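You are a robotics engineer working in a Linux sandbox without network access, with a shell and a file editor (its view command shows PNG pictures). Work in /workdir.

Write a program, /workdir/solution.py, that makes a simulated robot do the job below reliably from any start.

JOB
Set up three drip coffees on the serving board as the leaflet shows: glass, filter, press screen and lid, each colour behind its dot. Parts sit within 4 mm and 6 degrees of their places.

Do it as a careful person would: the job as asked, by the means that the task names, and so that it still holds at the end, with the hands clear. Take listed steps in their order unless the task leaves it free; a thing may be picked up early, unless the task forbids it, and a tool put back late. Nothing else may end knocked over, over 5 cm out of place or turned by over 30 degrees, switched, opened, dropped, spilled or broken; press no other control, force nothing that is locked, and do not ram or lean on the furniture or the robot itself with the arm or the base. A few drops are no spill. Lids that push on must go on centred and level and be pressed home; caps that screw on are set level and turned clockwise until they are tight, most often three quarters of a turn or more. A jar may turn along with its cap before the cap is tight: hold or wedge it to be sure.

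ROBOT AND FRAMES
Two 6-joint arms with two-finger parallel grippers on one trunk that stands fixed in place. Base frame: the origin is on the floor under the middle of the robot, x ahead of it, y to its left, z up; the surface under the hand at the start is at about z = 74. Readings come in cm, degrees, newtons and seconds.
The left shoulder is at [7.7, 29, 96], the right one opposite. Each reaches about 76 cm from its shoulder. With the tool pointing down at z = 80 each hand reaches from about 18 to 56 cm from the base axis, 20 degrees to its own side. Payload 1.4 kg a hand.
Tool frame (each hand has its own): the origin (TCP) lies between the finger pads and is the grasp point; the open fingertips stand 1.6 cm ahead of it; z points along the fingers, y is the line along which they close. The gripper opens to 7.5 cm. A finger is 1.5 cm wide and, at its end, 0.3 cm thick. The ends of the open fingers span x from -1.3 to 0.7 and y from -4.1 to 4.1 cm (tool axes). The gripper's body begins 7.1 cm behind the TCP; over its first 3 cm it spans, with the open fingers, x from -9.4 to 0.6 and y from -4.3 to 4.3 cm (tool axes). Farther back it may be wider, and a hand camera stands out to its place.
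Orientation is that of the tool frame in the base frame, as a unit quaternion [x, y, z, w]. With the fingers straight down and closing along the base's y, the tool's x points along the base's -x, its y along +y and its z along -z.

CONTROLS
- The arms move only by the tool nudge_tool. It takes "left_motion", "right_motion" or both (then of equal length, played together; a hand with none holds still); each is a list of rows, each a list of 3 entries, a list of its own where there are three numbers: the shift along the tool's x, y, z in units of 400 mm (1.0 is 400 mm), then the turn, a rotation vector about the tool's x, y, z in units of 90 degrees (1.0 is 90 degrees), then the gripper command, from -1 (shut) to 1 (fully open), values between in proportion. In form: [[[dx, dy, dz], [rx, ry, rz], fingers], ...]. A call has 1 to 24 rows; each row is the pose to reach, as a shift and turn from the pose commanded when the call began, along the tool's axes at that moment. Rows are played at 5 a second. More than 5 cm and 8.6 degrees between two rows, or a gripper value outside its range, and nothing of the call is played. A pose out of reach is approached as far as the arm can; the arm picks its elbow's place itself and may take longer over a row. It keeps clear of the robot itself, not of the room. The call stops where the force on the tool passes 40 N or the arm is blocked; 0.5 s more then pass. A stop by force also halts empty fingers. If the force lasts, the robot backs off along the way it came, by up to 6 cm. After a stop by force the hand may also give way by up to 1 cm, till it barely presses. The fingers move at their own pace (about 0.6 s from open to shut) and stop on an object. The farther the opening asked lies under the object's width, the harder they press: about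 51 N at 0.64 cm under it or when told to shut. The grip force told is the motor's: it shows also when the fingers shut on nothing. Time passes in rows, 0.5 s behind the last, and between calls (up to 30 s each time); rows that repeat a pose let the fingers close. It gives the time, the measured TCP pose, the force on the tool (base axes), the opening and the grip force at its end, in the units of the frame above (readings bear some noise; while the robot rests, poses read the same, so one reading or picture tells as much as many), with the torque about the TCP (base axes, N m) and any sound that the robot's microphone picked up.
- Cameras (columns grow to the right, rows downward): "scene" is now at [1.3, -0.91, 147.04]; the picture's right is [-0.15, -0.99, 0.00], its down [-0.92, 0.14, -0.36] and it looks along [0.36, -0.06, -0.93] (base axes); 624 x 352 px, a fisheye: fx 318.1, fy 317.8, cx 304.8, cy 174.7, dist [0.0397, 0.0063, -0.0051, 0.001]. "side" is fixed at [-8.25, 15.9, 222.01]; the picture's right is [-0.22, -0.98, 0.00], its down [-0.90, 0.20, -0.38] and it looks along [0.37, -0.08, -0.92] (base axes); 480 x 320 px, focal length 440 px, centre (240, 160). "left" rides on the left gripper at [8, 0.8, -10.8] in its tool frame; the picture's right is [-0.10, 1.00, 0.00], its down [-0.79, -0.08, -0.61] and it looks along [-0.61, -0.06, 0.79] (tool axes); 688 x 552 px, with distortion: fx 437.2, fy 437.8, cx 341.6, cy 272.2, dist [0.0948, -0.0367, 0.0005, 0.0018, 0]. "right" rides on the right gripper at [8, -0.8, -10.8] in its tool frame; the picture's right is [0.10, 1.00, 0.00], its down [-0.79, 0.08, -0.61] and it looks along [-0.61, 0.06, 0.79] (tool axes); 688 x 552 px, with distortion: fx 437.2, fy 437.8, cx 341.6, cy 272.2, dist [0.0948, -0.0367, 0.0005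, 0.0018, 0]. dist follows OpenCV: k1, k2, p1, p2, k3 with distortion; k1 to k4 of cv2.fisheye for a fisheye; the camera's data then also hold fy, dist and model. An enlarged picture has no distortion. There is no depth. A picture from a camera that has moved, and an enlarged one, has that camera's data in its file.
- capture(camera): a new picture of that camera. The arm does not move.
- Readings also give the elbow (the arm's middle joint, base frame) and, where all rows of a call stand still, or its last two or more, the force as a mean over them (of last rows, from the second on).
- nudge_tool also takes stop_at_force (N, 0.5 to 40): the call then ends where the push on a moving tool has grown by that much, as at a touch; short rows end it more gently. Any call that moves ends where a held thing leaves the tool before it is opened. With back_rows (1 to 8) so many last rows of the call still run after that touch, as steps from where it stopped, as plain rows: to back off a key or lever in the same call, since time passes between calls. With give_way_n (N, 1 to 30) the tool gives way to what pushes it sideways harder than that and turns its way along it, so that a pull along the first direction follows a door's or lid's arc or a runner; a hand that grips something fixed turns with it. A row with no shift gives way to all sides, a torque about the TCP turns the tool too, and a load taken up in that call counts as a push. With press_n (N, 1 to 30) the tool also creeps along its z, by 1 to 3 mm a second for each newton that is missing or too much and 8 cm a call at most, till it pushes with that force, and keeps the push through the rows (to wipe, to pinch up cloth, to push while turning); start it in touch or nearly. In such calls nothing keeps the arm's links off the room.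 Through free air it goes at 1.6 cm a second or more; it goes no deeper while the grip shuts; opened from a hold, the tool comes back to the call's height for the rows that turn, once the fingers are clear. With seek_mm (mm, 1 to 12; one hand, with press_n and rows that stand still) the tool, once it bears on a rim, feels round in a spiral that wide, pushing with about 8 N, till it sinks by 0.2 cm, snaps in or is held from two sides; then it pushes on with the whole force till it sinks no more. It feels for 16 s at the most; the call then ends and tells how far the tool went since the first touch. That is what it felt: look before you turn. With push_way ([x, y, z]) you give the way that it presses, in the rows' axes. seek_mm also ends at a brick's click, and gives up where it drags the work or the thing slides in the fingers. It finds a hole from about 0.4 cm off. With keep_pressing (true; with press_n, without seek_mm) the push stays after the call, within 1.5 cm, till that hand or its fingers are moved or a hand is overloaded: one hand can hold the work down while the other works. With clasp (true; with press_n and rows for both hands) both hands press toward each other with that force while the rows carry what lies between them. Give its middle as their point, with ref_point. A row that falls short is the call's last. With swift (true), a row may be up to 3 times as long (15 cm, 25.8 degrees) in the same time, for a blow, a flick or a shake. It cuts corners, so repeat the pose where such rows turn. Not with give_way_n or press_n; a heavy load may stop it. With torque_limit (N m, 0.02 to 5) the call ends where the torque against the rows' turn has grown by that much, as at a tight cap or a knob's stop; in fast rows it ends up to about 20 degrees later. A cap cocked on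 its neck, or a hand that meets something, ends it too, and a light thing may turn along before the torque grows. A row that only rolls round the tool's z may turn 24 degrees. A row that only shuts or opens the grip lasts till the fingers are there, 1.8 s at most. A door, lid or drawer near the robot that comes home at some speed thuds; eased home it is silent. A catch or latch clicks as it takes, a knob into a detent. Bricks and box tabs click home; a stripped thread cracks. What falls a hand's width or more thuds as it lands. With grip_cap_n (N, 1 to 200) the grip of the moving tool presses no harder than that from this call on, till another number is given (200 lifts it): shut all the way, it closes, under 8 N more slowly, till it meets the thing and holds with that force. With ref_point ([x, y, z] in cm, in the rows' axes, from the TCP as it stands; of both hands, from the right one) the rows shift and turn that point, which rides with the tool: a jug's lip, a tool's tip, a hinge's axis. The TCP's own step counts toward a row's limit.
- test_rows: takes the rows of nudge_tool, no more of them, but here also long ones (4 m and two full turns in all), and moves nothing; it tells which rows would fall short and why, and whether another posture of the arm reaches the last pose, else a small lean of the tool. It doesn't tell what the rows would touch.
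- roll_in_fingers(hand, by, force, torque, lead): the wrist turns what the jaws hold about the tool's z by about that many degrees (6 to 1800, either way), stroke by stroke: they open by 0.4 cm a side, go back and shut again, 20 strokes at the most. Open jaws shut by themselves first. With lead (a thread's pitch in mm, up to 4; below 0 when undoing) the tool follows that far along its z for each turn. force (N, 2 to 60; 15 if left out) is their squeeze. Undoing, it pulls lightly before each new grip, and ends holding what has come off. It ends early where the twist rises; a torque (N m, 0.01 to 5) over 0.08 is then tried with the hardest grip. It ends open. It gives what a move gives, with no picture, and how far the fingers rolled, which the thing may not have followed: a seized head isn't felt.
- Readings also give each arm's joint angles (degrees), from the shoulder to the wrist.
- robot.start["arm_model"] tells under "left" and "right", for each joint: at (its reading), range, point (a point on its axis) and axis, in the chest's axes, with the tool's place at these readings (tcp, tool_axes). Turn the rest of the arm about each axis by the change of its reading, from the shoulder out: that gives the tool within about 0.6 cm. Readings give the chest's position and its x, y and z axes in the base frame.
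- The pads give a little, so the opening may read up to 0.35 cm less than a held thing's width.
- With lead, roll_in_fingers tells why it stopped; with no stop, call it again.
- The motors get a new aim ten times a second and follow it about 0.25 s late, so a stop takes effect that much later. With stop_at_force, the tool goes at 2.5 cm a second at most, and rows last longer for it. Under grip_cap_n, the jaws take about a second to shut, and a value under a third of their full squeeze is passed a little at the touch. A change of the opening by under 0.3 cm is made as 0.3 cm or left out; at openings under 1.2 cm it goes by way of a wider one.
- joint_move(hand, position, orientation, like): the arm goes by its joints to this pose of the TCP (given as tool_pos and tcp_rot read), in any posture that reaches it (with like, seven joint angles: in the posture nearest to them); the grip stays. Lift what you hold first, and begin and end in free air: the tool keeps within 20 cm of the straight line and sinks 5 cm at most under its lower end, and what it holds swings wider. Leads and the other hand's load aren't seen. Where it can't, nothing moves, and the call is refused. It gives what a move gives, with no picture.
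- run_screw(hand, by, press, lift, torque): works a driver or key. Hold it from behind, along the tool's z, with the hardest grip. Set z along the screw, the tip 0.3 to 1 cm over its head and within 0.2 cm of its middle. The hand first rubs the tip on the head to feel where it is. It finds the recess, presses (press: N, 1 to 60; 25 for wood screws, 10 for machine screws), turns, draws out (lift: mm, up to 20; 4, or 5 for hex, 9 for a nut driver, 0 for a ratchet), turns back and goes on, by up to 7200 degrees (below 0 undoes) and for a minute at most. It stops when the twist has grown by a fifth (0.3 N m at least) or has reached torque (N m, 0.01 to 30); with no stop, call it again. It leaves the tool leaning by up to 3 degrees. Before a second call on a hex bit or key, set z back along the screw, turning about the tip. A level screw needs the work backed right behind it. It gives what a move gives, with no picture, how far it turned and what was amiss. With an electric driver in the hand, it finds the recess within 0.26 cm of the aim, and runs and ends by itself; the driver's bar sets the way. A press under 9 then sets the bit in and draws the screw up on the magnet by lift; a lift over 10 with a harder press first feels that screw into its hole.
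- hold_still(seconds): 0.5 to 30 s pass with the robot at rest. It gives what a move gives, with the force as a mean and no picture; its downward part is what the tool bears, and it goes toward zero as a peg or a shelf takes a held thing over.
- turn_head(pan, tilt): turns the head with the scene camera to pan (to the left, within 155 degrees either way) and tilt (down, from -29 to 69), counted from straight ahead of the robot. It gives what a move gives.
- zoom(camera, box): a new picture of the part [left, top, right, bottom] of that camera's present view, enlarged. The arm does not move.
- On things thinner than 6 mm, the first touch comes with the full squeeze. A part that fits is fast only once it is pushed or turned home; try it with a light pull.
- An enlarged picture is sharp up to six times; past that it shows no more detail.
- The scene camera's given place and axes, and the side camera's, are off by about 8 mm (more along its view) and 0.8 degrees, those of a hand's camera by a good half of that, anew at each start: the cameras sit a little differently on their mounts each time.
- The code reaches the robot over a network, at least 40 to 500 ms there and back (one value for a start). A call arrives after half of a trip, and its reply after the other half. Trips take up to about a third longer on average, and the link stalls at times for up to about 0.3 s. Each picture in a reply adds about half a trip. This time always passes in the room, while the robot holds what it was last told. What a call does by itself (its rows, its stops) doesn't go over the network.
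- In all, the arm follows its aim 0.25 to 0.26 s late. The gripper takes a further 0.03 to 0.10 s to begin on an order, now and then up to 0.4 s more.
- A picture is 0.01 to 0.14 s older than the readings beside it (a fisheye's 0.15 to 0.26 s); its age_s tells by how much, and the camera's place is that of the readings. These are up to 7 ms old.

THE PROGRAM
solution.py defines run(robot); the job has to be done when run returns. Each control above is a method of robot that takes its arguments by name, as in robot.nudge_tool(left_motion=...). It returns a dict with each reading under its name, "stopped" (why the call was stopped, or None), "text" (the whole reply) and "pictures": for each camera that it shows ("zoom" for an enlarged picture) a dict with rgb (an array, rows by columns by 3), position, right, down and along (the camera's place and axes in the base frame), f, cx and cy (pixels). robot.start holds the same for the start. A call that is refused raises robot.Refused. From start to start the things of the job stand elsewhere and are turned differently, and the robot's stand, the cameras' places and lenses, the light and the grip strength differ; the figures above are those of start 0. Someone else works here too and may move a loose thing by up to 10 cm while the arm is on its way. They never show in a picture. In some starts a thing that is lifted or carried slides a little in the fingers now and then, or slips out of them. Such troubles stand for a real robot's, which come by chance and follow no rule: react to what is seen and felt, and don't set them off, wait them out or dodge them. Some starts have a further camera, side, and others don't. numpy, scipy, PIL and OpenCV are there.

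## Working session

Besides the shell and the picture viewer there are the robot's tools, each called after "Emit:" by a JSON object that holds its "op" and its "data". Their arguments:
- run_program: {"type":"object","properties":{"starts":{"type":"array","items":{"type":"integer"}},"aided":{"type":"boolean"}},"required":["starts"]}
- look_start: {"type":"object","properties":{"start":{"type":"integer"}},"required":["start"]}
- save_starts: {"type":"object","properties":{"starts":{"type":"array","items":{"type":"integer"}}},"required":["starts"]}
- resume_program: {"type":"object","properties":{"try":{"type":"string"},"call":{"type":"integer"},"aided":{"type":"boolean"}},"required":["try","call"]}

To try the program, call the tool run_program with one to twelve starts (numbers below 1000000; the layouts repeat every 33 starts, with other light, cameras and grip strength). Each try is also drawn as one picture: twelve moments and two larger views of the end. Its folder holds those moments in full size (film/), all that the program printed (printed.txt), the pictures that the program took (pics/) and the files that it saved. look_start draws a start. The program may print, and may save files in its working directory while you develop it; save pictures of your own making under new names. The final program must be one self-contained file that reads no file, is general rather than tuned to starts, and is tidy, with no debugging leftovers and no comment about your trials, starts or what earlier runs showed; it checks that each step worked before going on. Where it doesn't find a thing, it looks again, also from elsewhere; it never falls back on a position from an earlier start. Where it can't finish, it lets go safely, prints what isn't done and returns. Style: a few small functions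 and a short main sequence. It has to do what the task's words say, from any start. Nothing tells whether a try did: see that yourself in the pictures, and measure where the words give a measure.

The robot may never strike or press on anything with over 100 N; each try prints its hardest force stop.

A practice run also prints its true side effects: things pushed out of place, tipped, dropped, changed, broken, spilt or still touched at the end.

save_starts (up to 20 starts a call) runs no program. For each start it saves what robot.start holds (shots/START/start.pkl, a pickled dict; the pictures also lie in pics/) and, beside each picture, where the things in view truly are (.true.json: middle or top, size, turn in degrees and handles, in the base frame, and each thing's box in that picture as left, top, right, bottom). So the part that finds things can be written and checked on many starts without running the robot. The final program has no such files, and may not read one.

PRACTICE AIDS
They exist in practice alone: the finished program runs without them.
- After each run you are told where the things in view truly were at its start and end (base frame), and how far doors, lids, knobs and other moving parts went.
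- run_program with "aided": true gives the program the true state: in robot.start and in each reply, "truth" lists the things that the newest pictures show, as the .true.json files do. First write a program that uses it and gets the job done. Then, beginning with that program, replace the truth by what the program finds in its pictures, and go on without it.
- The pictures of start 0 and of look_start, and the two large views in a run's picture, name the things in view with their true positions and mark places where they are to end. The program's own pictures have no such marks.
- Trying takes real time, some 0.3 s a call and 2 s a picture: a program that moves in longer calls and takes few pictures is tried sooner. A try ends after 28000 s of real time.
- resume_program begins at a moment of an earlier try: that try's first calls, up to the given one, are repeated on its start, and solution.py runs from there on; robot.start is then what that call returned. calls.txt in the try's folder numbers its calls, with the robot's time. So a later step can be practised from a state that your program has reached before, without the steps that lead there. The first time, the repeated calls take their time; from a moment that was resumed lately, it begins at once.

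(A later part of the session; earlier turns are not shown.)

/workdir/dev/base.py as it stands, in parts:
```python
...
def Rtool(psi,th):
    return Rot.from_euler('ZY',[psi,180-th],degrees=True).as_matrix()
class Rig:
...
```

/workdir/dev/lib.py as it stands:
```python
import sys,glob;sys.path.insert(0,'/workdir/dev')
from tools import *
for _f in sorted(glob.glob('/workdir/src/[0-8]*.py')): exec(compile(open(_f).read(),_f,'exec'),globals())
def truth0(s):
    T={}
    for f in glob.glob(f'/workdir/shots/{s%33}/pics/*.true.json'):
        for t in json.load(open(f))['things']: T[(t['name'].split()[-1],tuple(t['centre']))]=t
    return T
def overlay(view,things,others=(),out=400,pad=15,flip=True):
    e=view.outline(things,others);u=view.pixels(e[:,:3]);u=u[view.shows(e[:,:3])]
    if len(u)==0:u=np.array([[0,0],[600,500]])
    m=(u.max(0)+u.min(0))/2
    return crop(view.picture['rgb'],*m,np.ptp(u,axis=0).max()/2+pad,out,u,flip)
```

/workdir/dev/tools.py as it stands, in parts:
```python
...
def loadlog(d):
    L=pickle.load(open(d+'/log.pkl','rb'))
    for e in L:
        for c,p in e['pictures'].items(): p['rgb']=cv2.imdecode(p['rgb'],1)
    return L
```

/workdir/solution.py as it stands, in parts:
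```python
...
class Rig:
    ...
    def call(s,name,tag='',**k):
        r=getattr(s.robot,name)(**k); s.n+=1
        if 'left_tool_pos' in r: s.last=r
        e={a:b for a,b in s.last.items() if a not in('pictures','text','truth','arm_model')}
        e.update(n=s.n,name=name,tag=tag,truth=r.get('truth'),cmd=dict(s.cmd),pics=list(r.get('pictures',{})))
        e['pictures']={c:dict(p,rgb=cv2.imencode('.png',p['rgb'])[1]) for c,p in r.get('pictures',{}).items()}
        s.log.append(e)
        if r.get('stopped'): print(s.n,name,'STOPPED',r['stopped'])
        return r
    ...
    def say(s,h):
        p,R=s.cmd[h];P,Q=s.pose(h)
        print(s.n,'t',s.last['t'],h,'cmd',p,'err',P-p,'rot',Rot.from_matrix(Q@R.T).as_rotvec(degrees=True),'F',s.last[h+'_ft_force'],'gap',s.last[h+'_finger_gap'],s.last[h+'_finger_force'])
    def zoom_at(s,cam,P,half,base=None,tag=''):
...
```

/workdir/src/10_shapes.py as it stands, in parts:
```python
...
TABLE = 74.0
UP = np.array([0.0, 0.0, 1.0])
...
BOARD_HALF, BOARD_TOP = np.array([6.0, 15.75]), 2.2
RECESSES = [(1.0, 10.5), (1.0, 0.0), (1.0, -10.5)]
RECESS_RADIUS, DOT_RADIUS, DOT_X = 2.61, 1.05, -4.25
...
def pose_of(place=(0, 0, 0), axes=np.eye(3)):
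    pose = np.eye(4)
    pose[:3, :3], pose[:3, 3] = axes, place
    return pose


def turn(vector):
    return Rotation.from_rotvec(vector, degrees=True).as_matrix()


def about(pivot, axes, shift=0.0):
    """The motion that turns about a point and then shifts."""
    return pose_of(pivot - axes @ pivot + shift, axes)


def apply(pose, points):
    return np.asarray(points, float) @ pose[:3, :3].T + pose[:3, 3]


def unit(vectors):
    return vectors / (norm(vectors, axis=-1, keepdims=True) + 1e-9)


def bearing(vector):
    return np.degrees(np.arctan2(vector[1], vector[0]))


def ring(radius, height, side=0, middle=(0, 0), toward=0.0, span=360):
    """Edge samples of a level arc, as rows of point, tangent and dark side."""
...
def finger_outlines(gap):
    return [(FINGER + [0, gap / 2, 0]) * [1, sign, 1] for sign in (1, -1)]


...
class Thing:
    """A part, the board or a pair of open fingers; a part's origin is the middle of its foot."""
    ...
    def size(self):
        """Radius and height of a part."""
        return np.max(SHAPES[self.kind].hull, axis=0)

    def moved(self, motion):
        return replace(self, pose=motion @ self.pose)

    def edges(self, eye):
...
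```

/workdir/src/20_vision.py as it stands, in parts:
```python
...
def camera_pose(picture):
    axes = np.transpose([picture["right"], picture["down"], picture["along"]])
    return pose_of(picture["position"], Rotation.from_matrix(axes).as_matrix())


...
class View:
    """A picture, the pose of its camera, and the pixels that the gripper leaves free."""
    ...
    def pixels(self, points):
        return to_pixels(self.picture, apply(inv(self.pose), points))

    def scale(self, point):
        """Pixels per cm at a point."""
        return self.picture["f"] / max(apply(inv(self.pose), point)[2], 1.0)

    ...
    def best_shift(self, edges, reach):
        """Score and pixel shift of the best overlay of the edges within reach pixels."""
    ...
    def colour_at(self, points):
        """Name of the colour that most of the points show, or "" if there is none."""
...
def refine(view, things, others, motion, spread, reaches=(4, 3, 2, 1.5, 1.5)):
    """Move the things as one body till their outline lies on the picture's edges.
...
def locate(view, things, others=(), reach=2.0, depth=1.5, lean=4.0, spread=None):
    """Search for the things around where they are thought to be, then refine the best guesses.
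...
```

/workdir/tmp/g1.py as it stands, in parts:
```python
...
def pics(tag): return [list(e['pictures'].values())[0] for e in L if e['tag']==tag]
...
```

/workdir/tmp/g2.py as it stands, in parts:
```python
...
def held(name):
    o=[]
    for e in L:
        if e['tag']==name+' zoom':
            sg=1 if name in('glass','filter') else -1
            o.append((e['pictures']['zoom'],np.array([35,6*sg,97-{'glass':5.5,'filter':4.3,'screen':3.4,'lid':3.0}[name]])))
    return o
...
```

```bash
cd /workdir && cat > dev/e4.py <<'E'
def run(robot):
    g=Rig(robot)
    r=robot.capture(camera='left');print([k for k in r])
    p0,R0=g.cmd['left']
    def row(p,R): return [list(R0.T@(np.array(p)-p0)/40),list(Rot.from_matrix(R0.T@R).as_rotvec(degrees=True)/90),1]
    first=True
    for az in(0,-40):
      for th in(25,40,55):
        for z in(78,94):
            rs=list(range(44,18,-2));u=np.array([np.cos(np.radians(az)),np.sin(np.radians(az)),0])
            r=robot.test_rows(left_motion=[row(np.array([6,30,z])+u*q,Rtool(az,th)) for q in rs])
            if first: print([k for k in r]);first=False
            print(az,th,z,r['text'][:330].replace('\n',' '))
E
cat dev/base.py dev/e4.py > solution.py
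```

```text
(no output)
```

Emit:
{"op": "run_program", "data": {"starts": [2]}}

```text
start 2: the program ran to its end; ended at 6 s after 13 calls; force stops 0; side effects: none; picture: runs/007_start2/film.png
truly, at the start (base frame, cm): coffee glass middle [44.0, 24.8, 77.8], turned -98.0 degrees; coffee filter middle [44.9, 45.7, 76.9], turned -93.0 degrees; press screen middle [35.6, -18.2, 75.6], turned -126.0 degrees; filter lid middle [43.7, -39.1, 75.4], turned -70.0 degrees; coffee glass middle [60.6, 22.6, 77.8], turned -115.0 degrees; coffee filter middle [55.4, 36.1, 76.9], turned -91.0 degrees; press screen middle [65.7, -18.1, 75.6], turned -116.0 degrees; filter lid middle [44.8, -22.6, 75.4], turned -102.0 degrees; coffee glass middle [33.7, 33.1, 77.8], turned -74.0 degrees; coffee filter middle [66.6, 42.1, 76.9], turned -102.0 degrees; press screen middle [32.1, -29.9, 75.6], turned -77.0 degrees; filter lid middle [67.3, -36.2, 75.4], turned -100.0 degrees
truly, at the end (base frame, cm): coffee glass middle [44.0, 24.8, 77.8], turned -98.0 degrees; coffee filter middle [44.9, 45.7, 76.9], turned -93.0 degrees; press screen middle [35.6, -18.2, 75.6], turned -126.0 degrees; filter lid middle [43.7, -39.1, 75.4], turned -70.0 degrees; coffee glass middle [60.6, 22.6, 77.8], turned -115.0 degrees; coffee filter middle [55.4, 36.1, 76.9], turned -91.0 degrees; press screen middle [65.7, -18.1, 75.6], turned -116.0 degrees; filter lid middle [44.8, -22.6, 75.4], turned -102.0 degrees; coffee glass middle [33.7, 33.1, 77.8], turned -74.0 degrees; coffee filter middle [66.6, 42.1, 76.9], turned -102.0 degrees; press screen middle [32.1, -29.9, 75.6], turned -77.0 degrees; filter lid middle [67.3, -36.2, 75.4], turned -100.0 degrees
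pped', 'text', 'left hand would fall short', 'pictures']
0 25 78 left hand would fall short: row 11, 12, 13 (row 11: the arm would meet the robot's body; short by 0.9 cm and 0.0 degrees; no clear posture reaches the last pose from here; it does with the tool turned by [0.0, 15.0, 0.0] degrees about the base axes)
0 25 94 every row is in reach
0 40 78 left hand would fall short: row 11, 12, 13 (row 11: the arm would meet the robot's body; short by 2.1 cm and 0.0 degrees; no clear posture reaches the last pose from here; it does with the tool turned by [0.0, 30.0, 0.0] degrees about the base axes)
0 40 94 left hand would fall short: row 12, 13 (row 12: the arm would meet the robot's body; short by 0.6 cm and 0.0 degrees; no clear posture reaches the last pose from here; it does with the tool turned by [-8.0, 11.0, -7.0] degrees about the base axes)
0 55 78 left hand would fall short: row 10, 11, 12, 13 (row 10: joint 3 at its end (1 is at the shoulder); short by 1.4 cm and 0.0 degrees; no clear posture reaches the last pose from here)
0 55 94 left hand would fall short: row 12, 13 (row 12: the arm would meet the robot's body; short by 1.1 cm and 0.0 degrees; no clear posture reaches the last pose from here; it does with the tool turned by [-6.0, -11.0, -9.0] degrees about the base axes)
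-40 25 78 left hand would fall short: row 10, 11, 12, 13 (row 10: the arm would meet the robot's body; short by 2.0 cm and 0.0 degrees; no clear posture reaches the last pose from here; it does with the tool turned by [-1.0, 29.0, -9.0] degrees about the base axes)
-40 25 94 every row is in reach
-40 40 78 left hand would fall short: row 9, 10, 11, 12, 13 (row 9: the arm would meet the robot's body; short by 1.3 cm and 0.0 degrees; no clear posture reaches the last pose from here)
-40 40 94 left hand would fall short: row 12, 13 (row 12: the arm would meet the robot's body; short by 0.6 cm and 0.0 degrees; no clear posture reaches the last pose from here; it does with the tool turned by [1.0, 13.0, -7.0] degrees about the base axes)
-40 55 78 left hand would fall short: row 10, 11, 12, 13 (row 10: joint 3 at its end (1 is at the shoulder); short by 1.6 cm and 0.0 degrees; no clear posture reaches the last pose from here)
-40 55 94 left hand would fall short: row 12, 13 (row 12: the arm would meet the robot's body; short by 1.1 cm and 0.0 degrees; no clear posture reaches the last pose from here; it does with the tool turned by [-11.0, -4.0, -9.0] degrees about the base axes)
```

```bash
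cd /workdir && head -c 900 runs/007_start2/printed.txt; echo; cat > src/40_arm.py <<'E'


# ---------------------------------------------------------------- an arm with its camera

class Setback(Exception):
    """A step went wrong in a way that a fresh look at the table may mend."""


def tool_axes(heading, tilt):
    """Fingers pointing down, then tilted forward along a heading; they close level."""
    return Rotation.from_euler("ZY", [heading, 180 - tilt], degrees=True).as_matrix()


def between(start, goal, share):
    spin = Rotation.from_matrix(goal[:3, :3] @ start[:3, :3].T).as_rotvec(degrees=True)
    return about(start[:3, 3], turn(share * spin), share * (goal - start)[:3, 3]) @ start


def apart(a, b):
    """Distance and angle between two poses."""
    return norm((a - b)[:3, 3]), np.degrees(Rotation.from_matrix(a[:3, :3].T @ b[:3, :3]).magnitude())


def shifted(pose, shift):
    return pose_of(shift) @ pose


class Arm:
    """Poses are where the tool truly is: the motors' reading plus the error that the camera saw."""

    def __init__(self, robot, name):
        self.robot, self.name, self.state = robot, name, robot.start
        self.side = 1 if name == "left" else -1
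        self.shoulder = np.array([6.0, 30.0 * self.side, 96.0])
        self.rest = pose_of((22, 48 * self.side, 98), tool_axes(40 * self.side, 10))
        self.error = np.eye(4)
        self.opening = 7.5
        self.held = None
        self.mount = inv(self.reading) @ camera_pose(robot.start["pictures"][name])

    @property
    def reading(self):
        return pose_of(self.state[self.name + "_tool_pos"],
                       Rotation.from_quat(self.state[self.name + "_tcp_rot"]).as_matrix())

    @property
    def pose(self):
        reading = self.reading
        return about(reading[:3, 3], self.error[:3, :3], self.error[:3, 3]) @ reading

    @property
    def gap(self):
        return self.state[self.name + "_finger_gap"]

    def correct(self, motion):
        """Take in that fixed things appeared moved by this motion."""
        true, reading = inv(motion) @ self.pose, self.reading
        self.error = pose_of((true - reading)[:3, 3], true[:3, :3] @ reading[:3, :3].T)

    def look(self):
        picture = self.robot.capture(camera=self.name)["pictures"][self.name]
        view = View(picture, self.pose @ self.mount)
        for outline in finger_outlines(self.gap):
            corners = np.vstack([outline, outline[0] - 2 * UP, outline[-1] + (-4, 0, -4)])
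            hull = cv2.convexHull(view.pixels(apply(self.pose, corners)).astype(np.int32))
            cv2.fillPoly(view.free, [hull], 0)
            cv2.polylines(view.free, [hull], True, 0, 9)
        view.free[int(view.pixels(apply(self.pose, (0.7, 0, -5.2)))[1]):] = 0
        return view

    def calibrate(self):
        """Find how the camera sits on the gripper from the outline of the open fingers."""
        picture = self.robot.capture(camera=self.name)["pictures"][self.name]
        view, fingers = View(picture, self.mount), Thing("fingers", np.eye(4))
        match = locate(view, [fingers], reach=1.6, depth=1.2, lean=0, spread=[0.7] * 6)
        if match.share > 0.4:
            self.mount = inv(match.motion) @ self.mount
        return match.share > 0.4

    def rows(self, poses):
        start, rows = self.pose, []
        for pose in poses:
            place = pose[:3, 3] - self.error[:3, 3]
            step = inv(self.reading) @ pose_of(place, self.error[:3, :3].T @ pose[:3, :3])
            rows.append([(step[:3, 3] / 40).tolist(),
                         (Rotation.from_matrix(step[:3, :3]).as_rotvec(degrees=True) / 90).tolist(),
                         self.opening / 3.75 - 1])
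        return {self.name + "_motion": rows}

    def move(self, *goals, pace=4.0, **options):
        """Go along straight lines through the goals, at pace cm a row, easing out at the end."""
        poses = [self.pose]
        for goal in goals:
            start = poses[-1]
            distance, angle = apart(start, goal)
            count = int(max(distance / pace, angle / 7)) + 1
            poses += [between(start, goal, (k + 1) / count) for k in range(count)]
        poses[-1:] = [between(poses[-2], poses[-1], 0.7), poses[-1]]
        for first in range(1, len(poses), 24):
            self.state = self.robot.nudge_tool(**self.rows(poses[first:first + 24]), **options)
            if self.state["stopped"]:
                return False
        return True

    def set_fingers(self, opening, **options):
        self.opening = opening
        self.state = self.robot.nudge_tool(**self.rows([self.pose] * 4), **options)

    def stretch(self, pose):
        """Distance from the shoulder to the wrist's first joint."""
        wrist = apply(pose, (-4.4, 0, -16.67))
        out = unit((wrist - self.shoulder) * (1, 1, 0))
        along = unit(out * (pose[:3, 2] @ out) + UP * pose[2, 2])
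        return norm(wrist - 7.38 * along - self.shoulder - 2 * out)

    def reaches(self, poses):
        return "fall short" not in self.robot.test_rows(**self.rows(poses))["text"]
E
cat > src/50_plan.py <<'E'


# ---------------------------------------------------------------- planning

# height of the grasp over the part's foot, the gap read there, the opening before and after
Grip = namedtuple("Grip", "height width before after")
GRIPS = {"glass": Grip(5.0, 5.5, 7.5, 7.5), "filter": Grip(2.9, 5.35, 7.5, 7.5),
         "screen": Grip(2.85, 1.3, 4.5, 2.1), "lid": Grip(2.5, 1.4, 4.5, 4.5)}
PAD = np.array([-0.15, 0.0, 0.9])
FULL_STRETCH = 51.0
Plan = namedtuple("Plan", "cost arm part grasp goal release")


def hand_balls(opening):
    """The gripper and its camera as rows of centre and radius, in the tool frame."""
    balls = [(*point, 0.2) for outline in finger_outlines(opening) for point in outline]
    balls += [(x, y, z, 1.2) for x in (-8.5, -4.5, -0.4) for y in (-5, -2.5, 0, 2.5, 5) for z in (-8, -11)]
    return np.array(balls + [(8.6, 0, -11.6, 3.0), (4.5, 0, -12.0, 2.2)])


def clearance(balls, pose, obstacles):
    """The least room between the balls, carried to a pose, and the things that stand about."""
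    points, room = apply(pose, balls[:, :3]), np.inf
    for thing in obstacles:
        local = apply(inv(thing.pose), points)
        if thing.kind == "board":
            aside, over = (abs(local[:, :2]) - BOARD_HALF).max(1), local[:, 2] - BOARD_TOP
        else:
            radii, heights = np.transpose(SHAPES[thing.kind].hull)
            widest = np.interp(local[:, 2] - balls[:, 3] - 0.5, heights, np.maximum.accumulate(radii[::-1])[::-1])
            aside, over = np.hypot(*local[:, :2].T) - widest, local[:, 2] - heights[-1]
        room = min(room, (np.hypot(np.maximum(aside, 0), np.maximum(over, 0)) - balls[:, 3]).min())
    return room


def best_hold(arm, kind, place, tilt, obstacles):
    """Cost and tool pose of the best way to hold a part at this place with this tilt."""
    radial, balls, options = bearing(place - arm.shoulder), hand_balls(GRIPS[kind].before), [(np.inf, None)]
    for swing in (0, 12, -12, 24, -24, 36, -36):
        axes = tool_axes(radial + swing, tilt)
        pose = pose_of(place + GRIPS[kind].height * UP - axes @ PAD, axes)
        stretch = arm.stretch(shifted(pose, 3 * UP))
        if stretch < FULL_STRETCH and apply(pose, balls[-2, :3])[2] > TABLE + 3.6:
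            room = clearance(balls, pose, obstacles)
            if room > 0.5:
                options.append((abs(swing) / 12 + 4 * max(2.5 - room, 0) ** 2 + 2 * max(stretch - 49.5, 0), pose))
    return min(options, key=lambda option: option[0])


def plans_for(arm, part, goal, obstacles):
    """The ways in which an arm can bring a part to a goal; upright at both ends, it keeps one tilt."""
    others = [thing for thing in obstacles if thing is not part]
    for tilt in range(15, 60, 3):
        taking, grasp = best_hold(arm, part.kind, part.place, tilt, others)
        if grasp is not None:
            giving, release = best_hold(arm, part.kind, goal[:3, 3], tilt, others)
            if release is not None:
                yield Plan(taking + giving + ((tilt - 27) / 8) ** 2, arm, part, grasp, goal, release)


def within_reach(arm, pose):
    """The pose, drawn toward the shoulder as far as the arm's length asks."""
    while arm.stretch(pose) > FULL_STRETCH and norm((pose[:3, 3] - arm.shoulder)[:2]) > 30:
        pose = shifted(pose, 0.5 * unit((arm.shoulder - pose[:3, 3]) * (1, 1, 0)))
    return pose


def route(arm, goal, obstacles):
    """Waypoints to a goal: up, round the shoulder at the least height that is clear, and down."""
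    balls, start = hand_balls(arm.gap), arm.pose
    if arm.held:
        rim = ring(arm.held.size[0] - 0.2, 0.2)[::8, :3]
        balls = np.vstack([balls, np.c_[apply(arm.held.pose, rim), np.full(len(rim), 0.2)]])
    line_up = [between(start, goal, share) for share in np.linspace(0, 1, int(apart(start, goal)[0] / 3) + 2)]
    radii = [norm((pose[:3, 3] - arm.shoulder)[:2]) for pose in line_up]
    for floor in np.arange(min(start[2, 3], goal[2, 3]), 104, 1.0):
        path = []
        for pose, radius in zip(line_up, radii):
            out = unit((pose[:3, 3] - arm.shoulder) * (1, 1, 0)) * max(min(radii[0], radii[-1], 33) - radius, 0)
            path.append(within_reach(arm, shifted(pose, out + UP * max(floor - pose[2, 3], 0))))
        if all(clearance(balls, pose, obstacles) > 2.2 for pose in path[1:-1]):
            break
    return path + [goal]
E
```

```text
['stopped', 'text', 'taken', 'pictures']
['stopped', 'text', 'left hand would fall short', 'pictures']
0 25 78 left hand would fall short: row 11, 12, 13 (row 11: the arm would meet the robot's body; short by 0.9 cm and 0.0 degrees; no clear posture reaches the last pose from here; it does with the tool turned by [0.0, 15.0, 0.0] degrees about the base axes)
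0 25 94 every row is in reach
0 40 78 left hand would fall short: row 11, 12, 13 (row 11: the arm would meet the robot's body; short by 2.1 cm and 0.0 degrees; no clear posture reaches the last pose from here; it does with the tool turned by [0.0, 30.0, 0.0] degrees about the base axes)
0 40 94 left hand would fall short: row 12, 13 (row 12: the arm would meet the robot's body; short by 0.6 cm and 0.0 degrees; no clear posture reaches the last pose from here; it does with the tool turned by [-8.0, 11.0, -7.0] degrees about the base a
```

```bash
cd /workdir && python3 - <<'E'
import re
s=open('src/40_arm.py').read()
s=s.replace('''        self.robot, self.name, self.state = robot, name, robot.start
''','''        self.robot, self.name = robot, name
''').replace('''        self.mount = inv(self.reading) @ camera_pose(robot.start["pictures"][name])

    @property
    def reading(self):
        return pose_of(self.state[self.name + "_tool_pos"],
                       Rotation.from_quat(self.state[self.name + "_tcp_rot"]).as_matrix())

    @property
    def pose(self):
        reading = self.reading
        return about(reading[:3, 3], self.error[:3, :3], self.error[:3, 3]) @ reading

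    @property
    def gap(self):
        return self.state[self.name + "_finger_gap"]

    def correct(self, motion):
        """Take in that fixed things appeared moved by this motion."""
        true, reading = inv(motion) @ self.pose, self.reading
        self.error = pose_of((true - reading)[:3, 3], true[:3, :3] @ reading[:3, :3].T)
''','''        self.note(robot.start)
        self.mount = self.given_mount = inv(self.reading) @ camera_pose(robot.start["pictures"][name])

    def note(self, reply):
        axes = Rotation.from_quat(reply[self.name + "_tcp_rot"]).as_matrix()
        self.reading = pose_of(reply[self.name + "_tool_pos"], axes)
        self.gap = reply[self.name + "_finger_gap"]
        return not reply["stopped"]

    @property
    def pose(self):
        return about(self.reading[:3, 3], self.error[:3, :3], self.error[:3, 3]) @ self.reading

    def correct(self, motion):
        """Take in that fixed things appeared moved by this motion."""
        true = inv(motion) @ self.pose
        self.error = pose_of((true - self.reading)[:3, 3], true[:3, :3] @ self.reading[:3, :3].T)
''').replace('''        view = View(picture, self.pose @ self.mount)
''','''        self.reading = camera_pose(picture) @ inv(self.given_mount)
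        view = View(picture, self.pose @ self.mount)
''').replace('''        start, rows = self.pose, []
''','''        rows = []
''').replace('''            self.state = self.robot.nudge_tool(**self.rows(poses[first:first + 24]), **options)
            if self.state["stopped"]:
                return False
''','''            if not self.note(self.robot.nudge_tool(**self.rows(poses[first:first + 24]), **options)):
                return False
''').replace('''        self.state = self.robot.nudge_tool(**self.rows([self.pose] * 4), **options)
''','''        self.note(self.robot.nudge_tool(**self.rows([self.pose] * 5), **options))
''')
open('src/40_arm.py','w').write(s)
E
cat > src/30_survey.py <<'E'


# ---------------------------------------------------------------- finding things on the table

UPRIGHT = [3, 3, 0.02, 0.1, 0.1, 0.1]
CELLS = np.array(list(product(np.arange(24, 84, 6.0), np.arange(-66, 67, 6.0), [TABLE])))
LEAST_SHARE = {"filter": 0.42, "glass": 0.45, "lid": 0.4, "screen": 0.4}


def slide_to(view, thing, shift):
    """The motion along the table that moves a thing's picture by so many pixels."""
    ray = thing.place + view.pose[:3, :2] @ shift / view.scale(thing.place) - view.eye
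    return pose_of(view.eye + ray * (thing.place[2] - view.eye[2]) / ray[2] - thing.place)


def find_board(view, load, slack):
    """The board, or None; load stands on it, in its frame, and slack scales its height and lean."""
    guesses = []
    for x, y, yaw in product((40, 50, 60), (-12, 0, 12), range(-24, 25, 3)):
        board = Thing("board", pose_of((x, y, TABLE), turn(yaw * UP)))
        score, shift = view.best_shift(board.edges(view.eye)[::4], 7 * view.scale(board.place))
        guesses.append((score, board.moved(slide_to(view, board, shift))))
    board = max(guesses, key=lambda guess: guess[0])[1]
    match = locate(view, [board], [part.moved(board.pose) for part in load], 1.5, 3 * slack, 2 * slack,
                   spread=[3, 3, 3 * slack, 2 * slack, 2 * slack, 3])
    return board.moved(match.motion) if match.share > 0.35 else None


def shown_colour(view, part):
    """The colour of a filter's wall or of a lid's top."""
    toward = bearing(apply(inv(part.pose), view.eye))
    spots = (ring(2.7, 3.0, toward=toward, span=100) if part.kind == "filter"
             else ring(2.0, 1.17, toward=toward, span=270))
    return view.colour_at(apply(part.pose, spots[:, :3]))


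def candidates(view, kind, cells):
    """Parts of a kind that may stand in these cells of the table, with how well each fits."""
    for cell in cells:
        part = Thing(kind, pose_of(cell))
        score, shift = view.best_shift(view.outline([part])[::2], 3.8 * view.scale(cell))
        if score < 0.22:
            continue
        starts = [slide_to(view, part, shift + nudge) for nudge in ((0, 0), (0, 3), (0, -3))]
        match = refine(view, [part], (), starts[0], UPRIGHT)
        if match.share > 0.25:
            match = max([match] + [refine(view, [part], (), start, UPRIGHT, (2, 2, 1.5)) for start in starts],
                        key=lambda match: match.share)
        part = part.moved(match.motion)
        if kind in COLOURED:
            part.colour = shown_colour(view, part)
        if match.share > LEAST_SHARE[kind] and (part.colour or kind not in COLOURED):
            yield match.share, part, view


def stands_free(part, things, margin):
    """Whether a part's footprint keeps a margin from those of the things."""
    for thing in things:
        local = apply(inv(thing.pose), part.place)[:2]
        room = (abs(local) - BOARD_HALF).max() if thing.kind == "board" else norm(local) - thing.size[0]
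        if room < part.size[0] + margin:
            return False
    return True


def find_parts(views, wanted, known):
    """Those of the wanted (kind, colour) pairs that the views show standing beside the known things."""
    off_centre = [abs(view.pixels(CELLS) / view.free.shape[::-1] - 0.5).max(1) for view in views]
    cells = [CELLS[(np.argmin(off_centre, 0) == k) & (off < 0.5)] for k, off in enumerate(off_centre)]
    wanted, found = list(wanted), []
    for kind in [kind for kind in LEAST_SHARE if kind in dict(wanted)]:
        options = [option for view, own in zip(views, cells) for option in candidates(view, kind, own)]
        for _, part, view in sorted(options, key=lambda option: -option[0]):
            if ((kind, part.colour) in wanted and stands_free(part, known + found, -1.2)
                    and len(view.outline([part], known + found)) > 0.5 * len(view.outline([part]))):
                wanted.remove((kind, part.colour))
                found.append(part)
    return found


class Head:
    def __init__(self, robot):
        self.robot, self.mount = robot, np.eye(4)

    def views(self, pan, aims, half):
        """Enlarged views round the aims, reaching half pixels of the plain picture to each side."""
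        self.robot.turn_head(pan=pan, tilt=58)
        scene = self.robot.capture(camera="scene")["pictures"]["scene"]
        middles = View(scene, camera_pose(scene) @ self.mount).pixels(aims)
        views = []
        for x, y in np.clip(middles, half, np.subtract(scene["rgb"].shape[1::-1], half)).tolist():
            picture = self.robot.zoom(camera="scene", box=[x - half, y - half, x + half, y + half])["pictures"]["zoom"]
            views.append(View(picture, camera_pose(picture) @ self.mount))
        return views

    def level(self, views, board):
        """Correct the camera's pose so that the board lies flat on the table; gives the board."""
        fix = about(views[0].eye, turn(np.degrees(np.cross(board.pose[:3, 2], UP))))
        fix = pose_of(UP * (TABLE - apply(fix, board.place)[2])) @ fix
        self.mount = self.mount @ inv(views[0].pose) @ fix @ views[0].pose
        for view in views:
            view.pose = fix @ view.pose
        return board.moved(fix)
E
sed -i 's/^HUES = .*/&\nORDER, COLOURED = ("glass", "filter", "screen", "lid"), ("filter", "lid")/' src/10_shapes.py
cat > tmp/s1.py <<'E'
exec(open('dev/lib.py').read())
import time
for s in(5,9,15,17,27,31):
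    L=loadlog(f'runs/006_start{s}');pics=[e['pictures']['zoom'] for e in L if e['tag']=='survey']
    t0=time.time()
    views=[View(p,camera_pose(p)) for p in (pics[1],pics[0],pics[2])]
    b=Head(None).level(views,find_board(views[0],[],1))
    cols=[views[0].colour_at(apply(b.pose,ring(0.5,BOARD_TOP,middle=(DOT_X,y))[:,:3])) for _,y in RECESSES]
    print(s,'board',b.place,bearing(b.pose[:3,0]),cols,find_board(views[0],[],0.02).place)
    F=find_parts(views,[(k,c*(k in COLOURED)) for k in ORDER for c in cols],[b])
    T=truth0(s);o=''
    for p in F:
        d=min((p.place[:2]-k[1][:2] for k in T if k[0]==p.kind),key=norm)
        o+=f' {p.kind[0]}{p.colour[:1]}'+(f'{d.round(1)}' if norm(d)<3 else f' FALSE{p.place[:2].round()}')
    print('  ',len(F),o,'t %.1f'%(time.time()-t0))
E
python3 tmp/s1.py
```

```text
5 board [53.58  7.33 74.  ] -0.017639820159046565 ['red', 'yellow', 'blue'] [53.58  7.33 74.  ]
   12  fy[-0.1  0.4] fr[-0.1  0.4] fb[-0.   0.4] g[-0.1  0.3] g[-0.1  0.3] g[-0.1  0.3] ly[-0.1  0.4] lb[-0.2  0.3] lr[-0.2  0.4] s[-0.2  0.4] s[-0.2  0.4] s[-0.2  0.4] t 9.3
9 board [48.57 -8.45 74.  ] 0.36485378257335066 ['red', 'yellow', 'blue'] [48.57 -8.45 74.  ]
   12  fy[-0.3 -0.5] fb[-0.4 -0.5] fr[-0.4 -0.5] g[-0.2 -0.5] g[-0.3 -0.5] g[-0.3 -0.3] ly[ 0.1 -0.5] lr[ 0.1 -0.5] lb[ 0.1 -0.5] s[-0.  -0.4] s[-0.1 -0.4] s[-0.  -0.5] t 9.2
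15 board [48.8  12.68 74.  ] 0.37448157795400994 ['red', 'yellow', 'blue'] [48.8  12.68 74.  ]
   12  fy[-0.1  0.8] fr[-0.2  0.7] fb[-0.2  0.7] g[0.1 0.6] g[-0.1  0.7] g[-0.1  0.8] lr[0.4 0.7] ly[0.2 0.9] lb[0.3 0.8] s[0.2 0.7] s[0.1 0.8] s[0.2 0.7] t 9.0
17 board [53.59  8.   74.  ] 0.7633759110845127 ['red', 'yellow', 'blue'] [53.59  8.   74.  ]
   12  fy[-0.6  1.2] fb[-0.7  1.3] fr[-0.5  0.8] g[-0.2  0.8] g[-0.4  1. ] g[-0.5  1. ] ly[0.2 1.2] lr[0.3 1. ] lb[0.4 1.3] s[0.1 1.1] s[0.1 1. ] s[0.  0.9] t 9.1
27 board [53.74 -3.05 74.  ] 0.1827915176002389 ['red', 'yellow', 'blue'] [53.74 -3.05 74.  ]
   12  fy[-0.1 -0.1] fb[-0.  0.] fr[-0.1 -0.1] g[ 0.  -0.1] g[ 0.  -0.1] g[-0.1  0. ] ly[ 0.1 -0. ] lr[ 0.2 -0.1] lb[0.2 0. ] s[0.1 0. ] s[0.1 0.1] s[ 0.1 -0.1] t 9.3
31 board [48.88 -8.   74.  ] 0.5113576049768264 ['red', 'yellow', 'blue'] [48.88 -8.   74.  ]
   12  fy[-0.2  0. ] fb[-0.1  0. ] fr[-0.1 -0.1] g[-0.   0.1] g[ 0.1 -0.1] g[-0.1 -0.1] lr[0.4 0. ] ly[0.5 0.1] lb[0.5 0.2] s[0.4 0.1] s[ 0.4 -0.1] s[ 0.3 -0. ] t 9.2
```

```bash
cd /workdir && cat > src/60_hands.py <<'E'


# ---------------------------------------------------------------- taking and placing

SQUEEZE = 22
# For each part: its foot's height over the foot of what bears it, and how far it dips into that.
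SEATS = {"glass": (1.5, 0.7), "filter": (6.9, 0.6), "screen": (2.8, 3.0), "lid": (5.1, 0.7)}


def backward(pose):
    return -unit(pose[:3, 2] * (1, 1, 0))


def lean_between(a, b):
    """The turn that brings the upright axis of pose a onto that of pose b."""
    return turn(np.degrees(np.cross(a[:3, 2], b[:3, 2])))


def carried(arm):
    return [arm.held.moved(arm.pose)] if arm.held else []


def sight(arm, view, things, others, reach):
    """Find things of known place in a view and correct the arm's pose by them."""
    others = [thing for thing in others if thing not in things] + carried(arm)
    match = locate(view, things, others, reach, min(reach, 2.0), min(2 * reach, 6.0))
    if match.share < 0.3:
        raise Setback(f"the {things[0].kind} is not where it was")
    arm.correct(match.motion)
    view.pose = inv(match.motion) @ view.pose


def check_hold(arm, view):
    """Measure how the held part lies in the fingers; gives how far it has slid."""
    if abs(arm.gap - GRIPS[arm.held.kind].width) > 0.6:
        kind, arm.held = arm.held.kind, None
        raise Setback(f"the {kind} is not in the fingers")
    part = arm.held.moved(arm.pose)
    match = locate(view, [part], (), 1.0, 0.5, 3.0, spread=[0.5] * 3 + [5] * 3)
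    arm.held = part.moved(inv(arm.pose) @ match.motion)
    return norm(part.moved(match.motion).place - part.place)


def travel(arm, goal, obstacles):
    if not arm.move(*route(arm, goal, obstacles)):
        raise Setback("the arm was stopped on its way")


def take(arm, part, grasp, things):
    grip = GRIPS[part.kind]
    above = (part.size[1] - grip.height + 1.0) * UP
    arm.opening = grip.before
    travel(arm, shifted(grasp, above + 2.5 * UP + 3 * backward(grasp)), things)
    sight(arm, arm.look(), [part], things, 3.5)
    for goal in (shifted(grasp, above), grasp, grasp):
        arm.move(goal, pace=1.5)
        sight(arm, arm.look(), [part], things, 0.6)
        if apart(arm.pose, grasp)[0] < 0.2:
            break
    arm.set_fingers(0, grip_cap_n=SQUEEZE)
    arm.held = part.moved(inv(arm.pose))
    arm.move(within_reach(arm, shifted(arm.pose, 3 * UP)), pace=1.5)


def carrying_pose(arm, release, seat, height):
    """The tool pose, near the planned one, that has the held part square over its seat."""
    part = arm.held.moved(release)
    return about(part.place, lean_between(part.pose, seat), apply(seat, height * UP) - part.place) @ release


def put(arm, seat, release, base, things):
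    """Set the held part into its seat, steering by the things of base."""
    kind = arm.held.kind
    dip = SEATS[kind][1]
    travel(arm, shifted(carrying_pose(arm, release, seat, dip + 4), 2 * backward(release)), things)
    goal, reach = None, 3.0
    for _ in range(5):
        view = arm.look()
        check_hold(arm, view)
        sight(arm, view, base, things, reach)
        goal, reach = carrying_pose(arm, release, seat, dip + 1.0), 0.6
        distance, angle = apart(arm.pose, goal)
        if distance < 0.25 and angle < 2:
            break
        arm.move(goal, pace=1.5)
    arm.move(goal, carrying_pose(arm, release, seat, 0), pace=0.6)
    view = arm.look()
    check_hold(arm, view)
    sight(arm, view, base, things, 0.5)
    part = arm.held.moved(arm.pose)
    arm.set_fingers(GRIPS[kind].after)
    arm.held = None
    rise = shifted(arm.pose, (dip + 4 if kind == "screen" else 5) * UP)
    arm.move(rise, shifted(rise, 4 * backward(release)), pace=1.5)
    view = arm.look()
    sight(arm, view, base, things + [part], 1.0)
    match = locate(view, [part], things, 0.6, 0.5, 3)
    return part.moved(match.motion)
E
cat > src/70_job.py <<'E'


# ---------------------------------------------------------------- the job

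class Bench:
    """What is known of the table: the board, the stack in each recess, and the loose parts."""

    def __init__(self, robot):
        self.head = Head(robot)
        self.arms = [Arm(robot, "left"), Arm(robot, "right")]
        self.board, self.colours, self.stacks, self.loose = None, [], [[], [], []], []

    @property
    def placed(self):
        return [part for stack in self.stacks for part in stack]

    @property
    def things(self):
        return [self.board] + self.placed + self.loose if self.board else []

    def wanted(self):
        return [(kind, colour if kind in COLOURED else "")
                for colour, stack in zip(self.colours, self.stacks) for kind in ORDER[len(stack):]]

    def seat(self, station):
        """The pose of the next part at a station."""
        stack = self.stacks[station]
        height = SEATS[ORDER[len(stack)]][0]
        if not stack:
            return self.board.pose @ pose_of((*RECESSES[station], height))
        return stack[:2][-1].pose @ pose_of(height * UP)

    def park(self, arms):
        for arm in arms:
            if apart(arm.pose, arm.rest)[0] > 5:
                arm.move(*route(arm, arm.rest, self.things))

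    def survey(self):
        self.park(self.arms)
        views = self.head.views(0, [(50, y, 76) for y in (0, 38, -38)], 105)
        if self.board is None:
            self.board = self.head.level(views, find_board(views[0], [], 1.0))
            self.colours = [views[0].colour_at(apply(self.board.pose, ring(0.5, BOARD_TOP, 0, (DOT_X, y))[:, :3]))
                            for _, y in RECESSES]
        self.loose = find_parts(views, self.wanted(), [self.board] + self.placed)

    def plan(self, kind):
        plans = []
        for station, stack in enumerate(self.stacks):
            if len(stack) == ORDER.index(kind):
                for part, arm in product(self.loose, self.arms):
                    if part.kind == kind and part.colour in ("", self.colours[station]):
                        plans += [(plan, station) for plan in plans_for(arm, part, self.seat(station), self.things)]
        for plan, station in sorted(plans, key=lambda entry: entry[0].cost):
            if plan.arm.reaches([plan.grasp, plan.release]):
                return plan, station
        return None, None

    def step(self, kind):
        plan, station = self.plan(kind)
        arm = plan.arm
        self.park([other for other in self.arms if other is not arm])
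        take(arm, plan.part, plan.grasp, self.things)
        self.loose.remove(plan.part)
        base = self.stacks[station][:2][::-1] + [self.board]
        part = put(arm, plan.goal, plan.release, base, self.things)
        self.stacks[station].append(replace(part, pose=plan.goal))


def run(robot):
    bench = Bench(robot)
    bench.survey()
    for arm in bench.arms:
        arm.calibrate()
    for kind in ORDER:
        for _ in range(3):
            bench.step(kind)
    bench.survey()
E
cat > dev/debug.py <<'E'


# ======== development wrapper
import pickle,traceback,time,sys
np.set_printoptions(precision=2,suppress=True,linewidth=200)
LOG=[];FITS=[];OUT=[];PICS=[];ARMS=[]
def say(*a): OUT.append(' '.join(str(x) for x in a))
def rv(m): return Rotation.from_matrix(m[:3,:3]).as_rotvec(degrees=True)
class Proxy:
    def __init__(s,r): s.r=r;s.start=r.start;s.Refused=r.Refused;s.n=0
    def __getattr__(s,name):
        def f(**k):
            r=getattr(s.r,name)(**k);s.n+=1
            e={a:b for a,b in r.items() if a not in('pictures','arm_model')};e.update(n=s.n,name=name,args=k);LOG.append(e)
            for c,p in r.get('pictures',{}).items():
                p['id']=len(PICS);p['call']=s.n;PICS.append(dict(p,rgb=cv2.imencode('.jpg',p['rgb'],[1,97,cv2.IMWRITE_JPEG_SAMPLING_FACTOR,cv2.IMWRITE_JPEG_SAMPLING_FACTOR_444])[1]))
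            if name=='nudge_tool':
                h='left' if 'left_motion' in k else 'right'
                say(f"{s.n:3d} t{r['t']:.0f} {h[0]} rows {len(k[h+'_motion'])}",np.array(r[h+'_tool_pos']),'F',np.array(r[h+'_ft_force']),'gap',r[h+'_finger_gap'],r[h+'_finger_force'],r['stopped'] or '',r.get('sound') or r.get('sounds') or '')
            return r
        return f
_locate=locate
def locate(view,things,others=(),*a,**k):
    m=_locate(view,things,others,*a,**k)
    who=sys._getframe(1).f_code.co_name
    FITS.append(dict(pic=view.picture['id'],pose=view.pose.copy(),free=np.packbits(view.free),things=[(t.kind,t.pose,t.colour) for t in things],others=[(t.kind,t.pose,t.colour) for t in others],a=a,k=k,match=tuple(m),who=who))
    say(f"      fit{len(FITS)-1} {who} {things[0].kind} share {m.share:.2f} n {m.count}",apply(m.motion,things[0].place)-things[0].place,rv(m.motion).round(1))
    return m
_correct=Arm.correct
def correct(self,motion):
    _correct(self,motion);say('        err',self.error[:3,3],rv(self.error).round(1))
Arm.correct=correct
_take=take
def take(arm,part,grasp,*a):
    say('TAKE',arm.name,part.kind,part.colour,part.place,'tilt %.0f'%np.degrees(np.arccos(-grasp[2,2])),'head %.0f'%bearing(grasp[:3,2]));return _take(arm,part,grasp,*a)
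_put=put
def put(arm,seat,release,*a):
    say('PUT',seat[:3,3],'head %.0f'%bearing(release[:3,2]));p=_put(arm,seat,release,*a)
    if p is not None: say('  placed',apply(inv(seat),p.place),rv(lean_between(seat,p.pose)).round(1))
    return p
_print=print
def print(*a): say('PRINT',*a);_print(*a)
_run=run
def run(robot):
    t0=time.process_time();P=Proxy(robot)
    try: _run(P)
    except Exception: say(traceback.format_exc());_print(traceback.format_exc()[-400:])
    _print('calls',P.n,'pics',len(PICS),'cpu %.0f'%(time.process_time()-t0))
    pickle.dump(dict(log=LOG,fits=FITS,pics=PICS),open('log.pkl','wb'));open('out.txt','w').write('\n'.join(OUT)+'\n')
E
cat > build.sh <<'E'
#!/bin/sh
cd /workdir
if [ "$1" = final ]; then cat src/*.py > solution.py; else cat src/*.py dev/debug.py > solution.py; fi
python3 -c "import solution"
E
chmod +x build.sh; ./build.sh
```

```text
(no output)
```

Emit:
{"op": "run_program", "data": {"starts": [0]}}

```text
start 0: the program ran to its end; ended at 212 s after 144 calls; force stops 0; side effects: none; picture: runs/008_start0/film.png
truly, at the start (base frame, cm): coffee glass middle [36.7, 24.5, 77.8], turned -119.0 degrees; coffee filter middle [35.4, 45.9, 76.9], turned -73.0 degrees; press screen middle [36.7, -19.1, 75.6], turned -100.0 degrees; filter lid middle [35.6, -41.8, 75.4], turned -109.0 degrees; coffee glass middle [51.3, 23.3, 77.8], turned -103.0 degrees; coffee filter middle [48.8, 34.5, 76.9], turned 29.0 degrees; press screen middle [52.2, -19.3, 75.6], turned -115.0 degrees; filter lid middle [47.3, -28.7, 75.4], turned -28.0 degrees; coffee glass middle [38.0, 35.3, 77.8], turned -88.0 degrees; coffee filter middle [62.2, 49.6, 76.9], turned -113.0 degrees; press screen middle [37.4, -29.6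, 75.6], turned -26.0 degrees; filter lid middle [47.8, -46.4, 75.4], turned -99.0 degrees; serving board middle [48.7, 2.0, 75.1], turned -90.0 degrees
truly, at the end (base frame, cm): coffee glass middle [49.9, 12.4, 79.0], turned -130.0 degrees; coffee filter middle [49.9, 12.5, 85.0], turned -122.0 degrees; press screen middle [36.7, -19.1, 75.6], turned -100.0 degrees; filter lid middle [35.6, -41.8, 75.4], turned -109.0 degrees; coffee glass middle [49.6, 2.0, 79.0], turned -126.0 degrees; coffee filter middle [49.7, 1.9, 85.0], turned -9.0 degrees; press screen middle [52.2, -19.3, 75.6], turned -115.0 degrees; filter lid middle [47.3, -28.7, 75.4], turned -28.0 degrees; coffee glass middle [49.7, -8.6, 79.0], turned -138.0 degrees; coffee filter middle [49.7, -8.6, 85.0], turned -173.0 degrees; press screen middle [37.4, -29.6, 75.6], turned -26.0 degrees; filter lid middle [47.8, -46.4, 75.4], turned -99.0 degrees; serving board middle [48.7, 2.0, 75.1], turned -90.0 degrees; leaflet middle [79.6, -5.4, 87.3], turned -73.0 degrees
Traceback (most recent call last):
  File "solution.py", line 884, in run
    try: _run(P)
         ~~~~^^^
  File "solution.py", line 837, in run
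    bench.step(kind)
    ~~~~~~~~~~^^^^^^
  File "solution.py", line 821, in step
    arm = plan.arm
          ^^^^^^^^
AttributeError: 'NoneType' object has no attribute 'arm'

calls 144 pics 60 cpu 37
```

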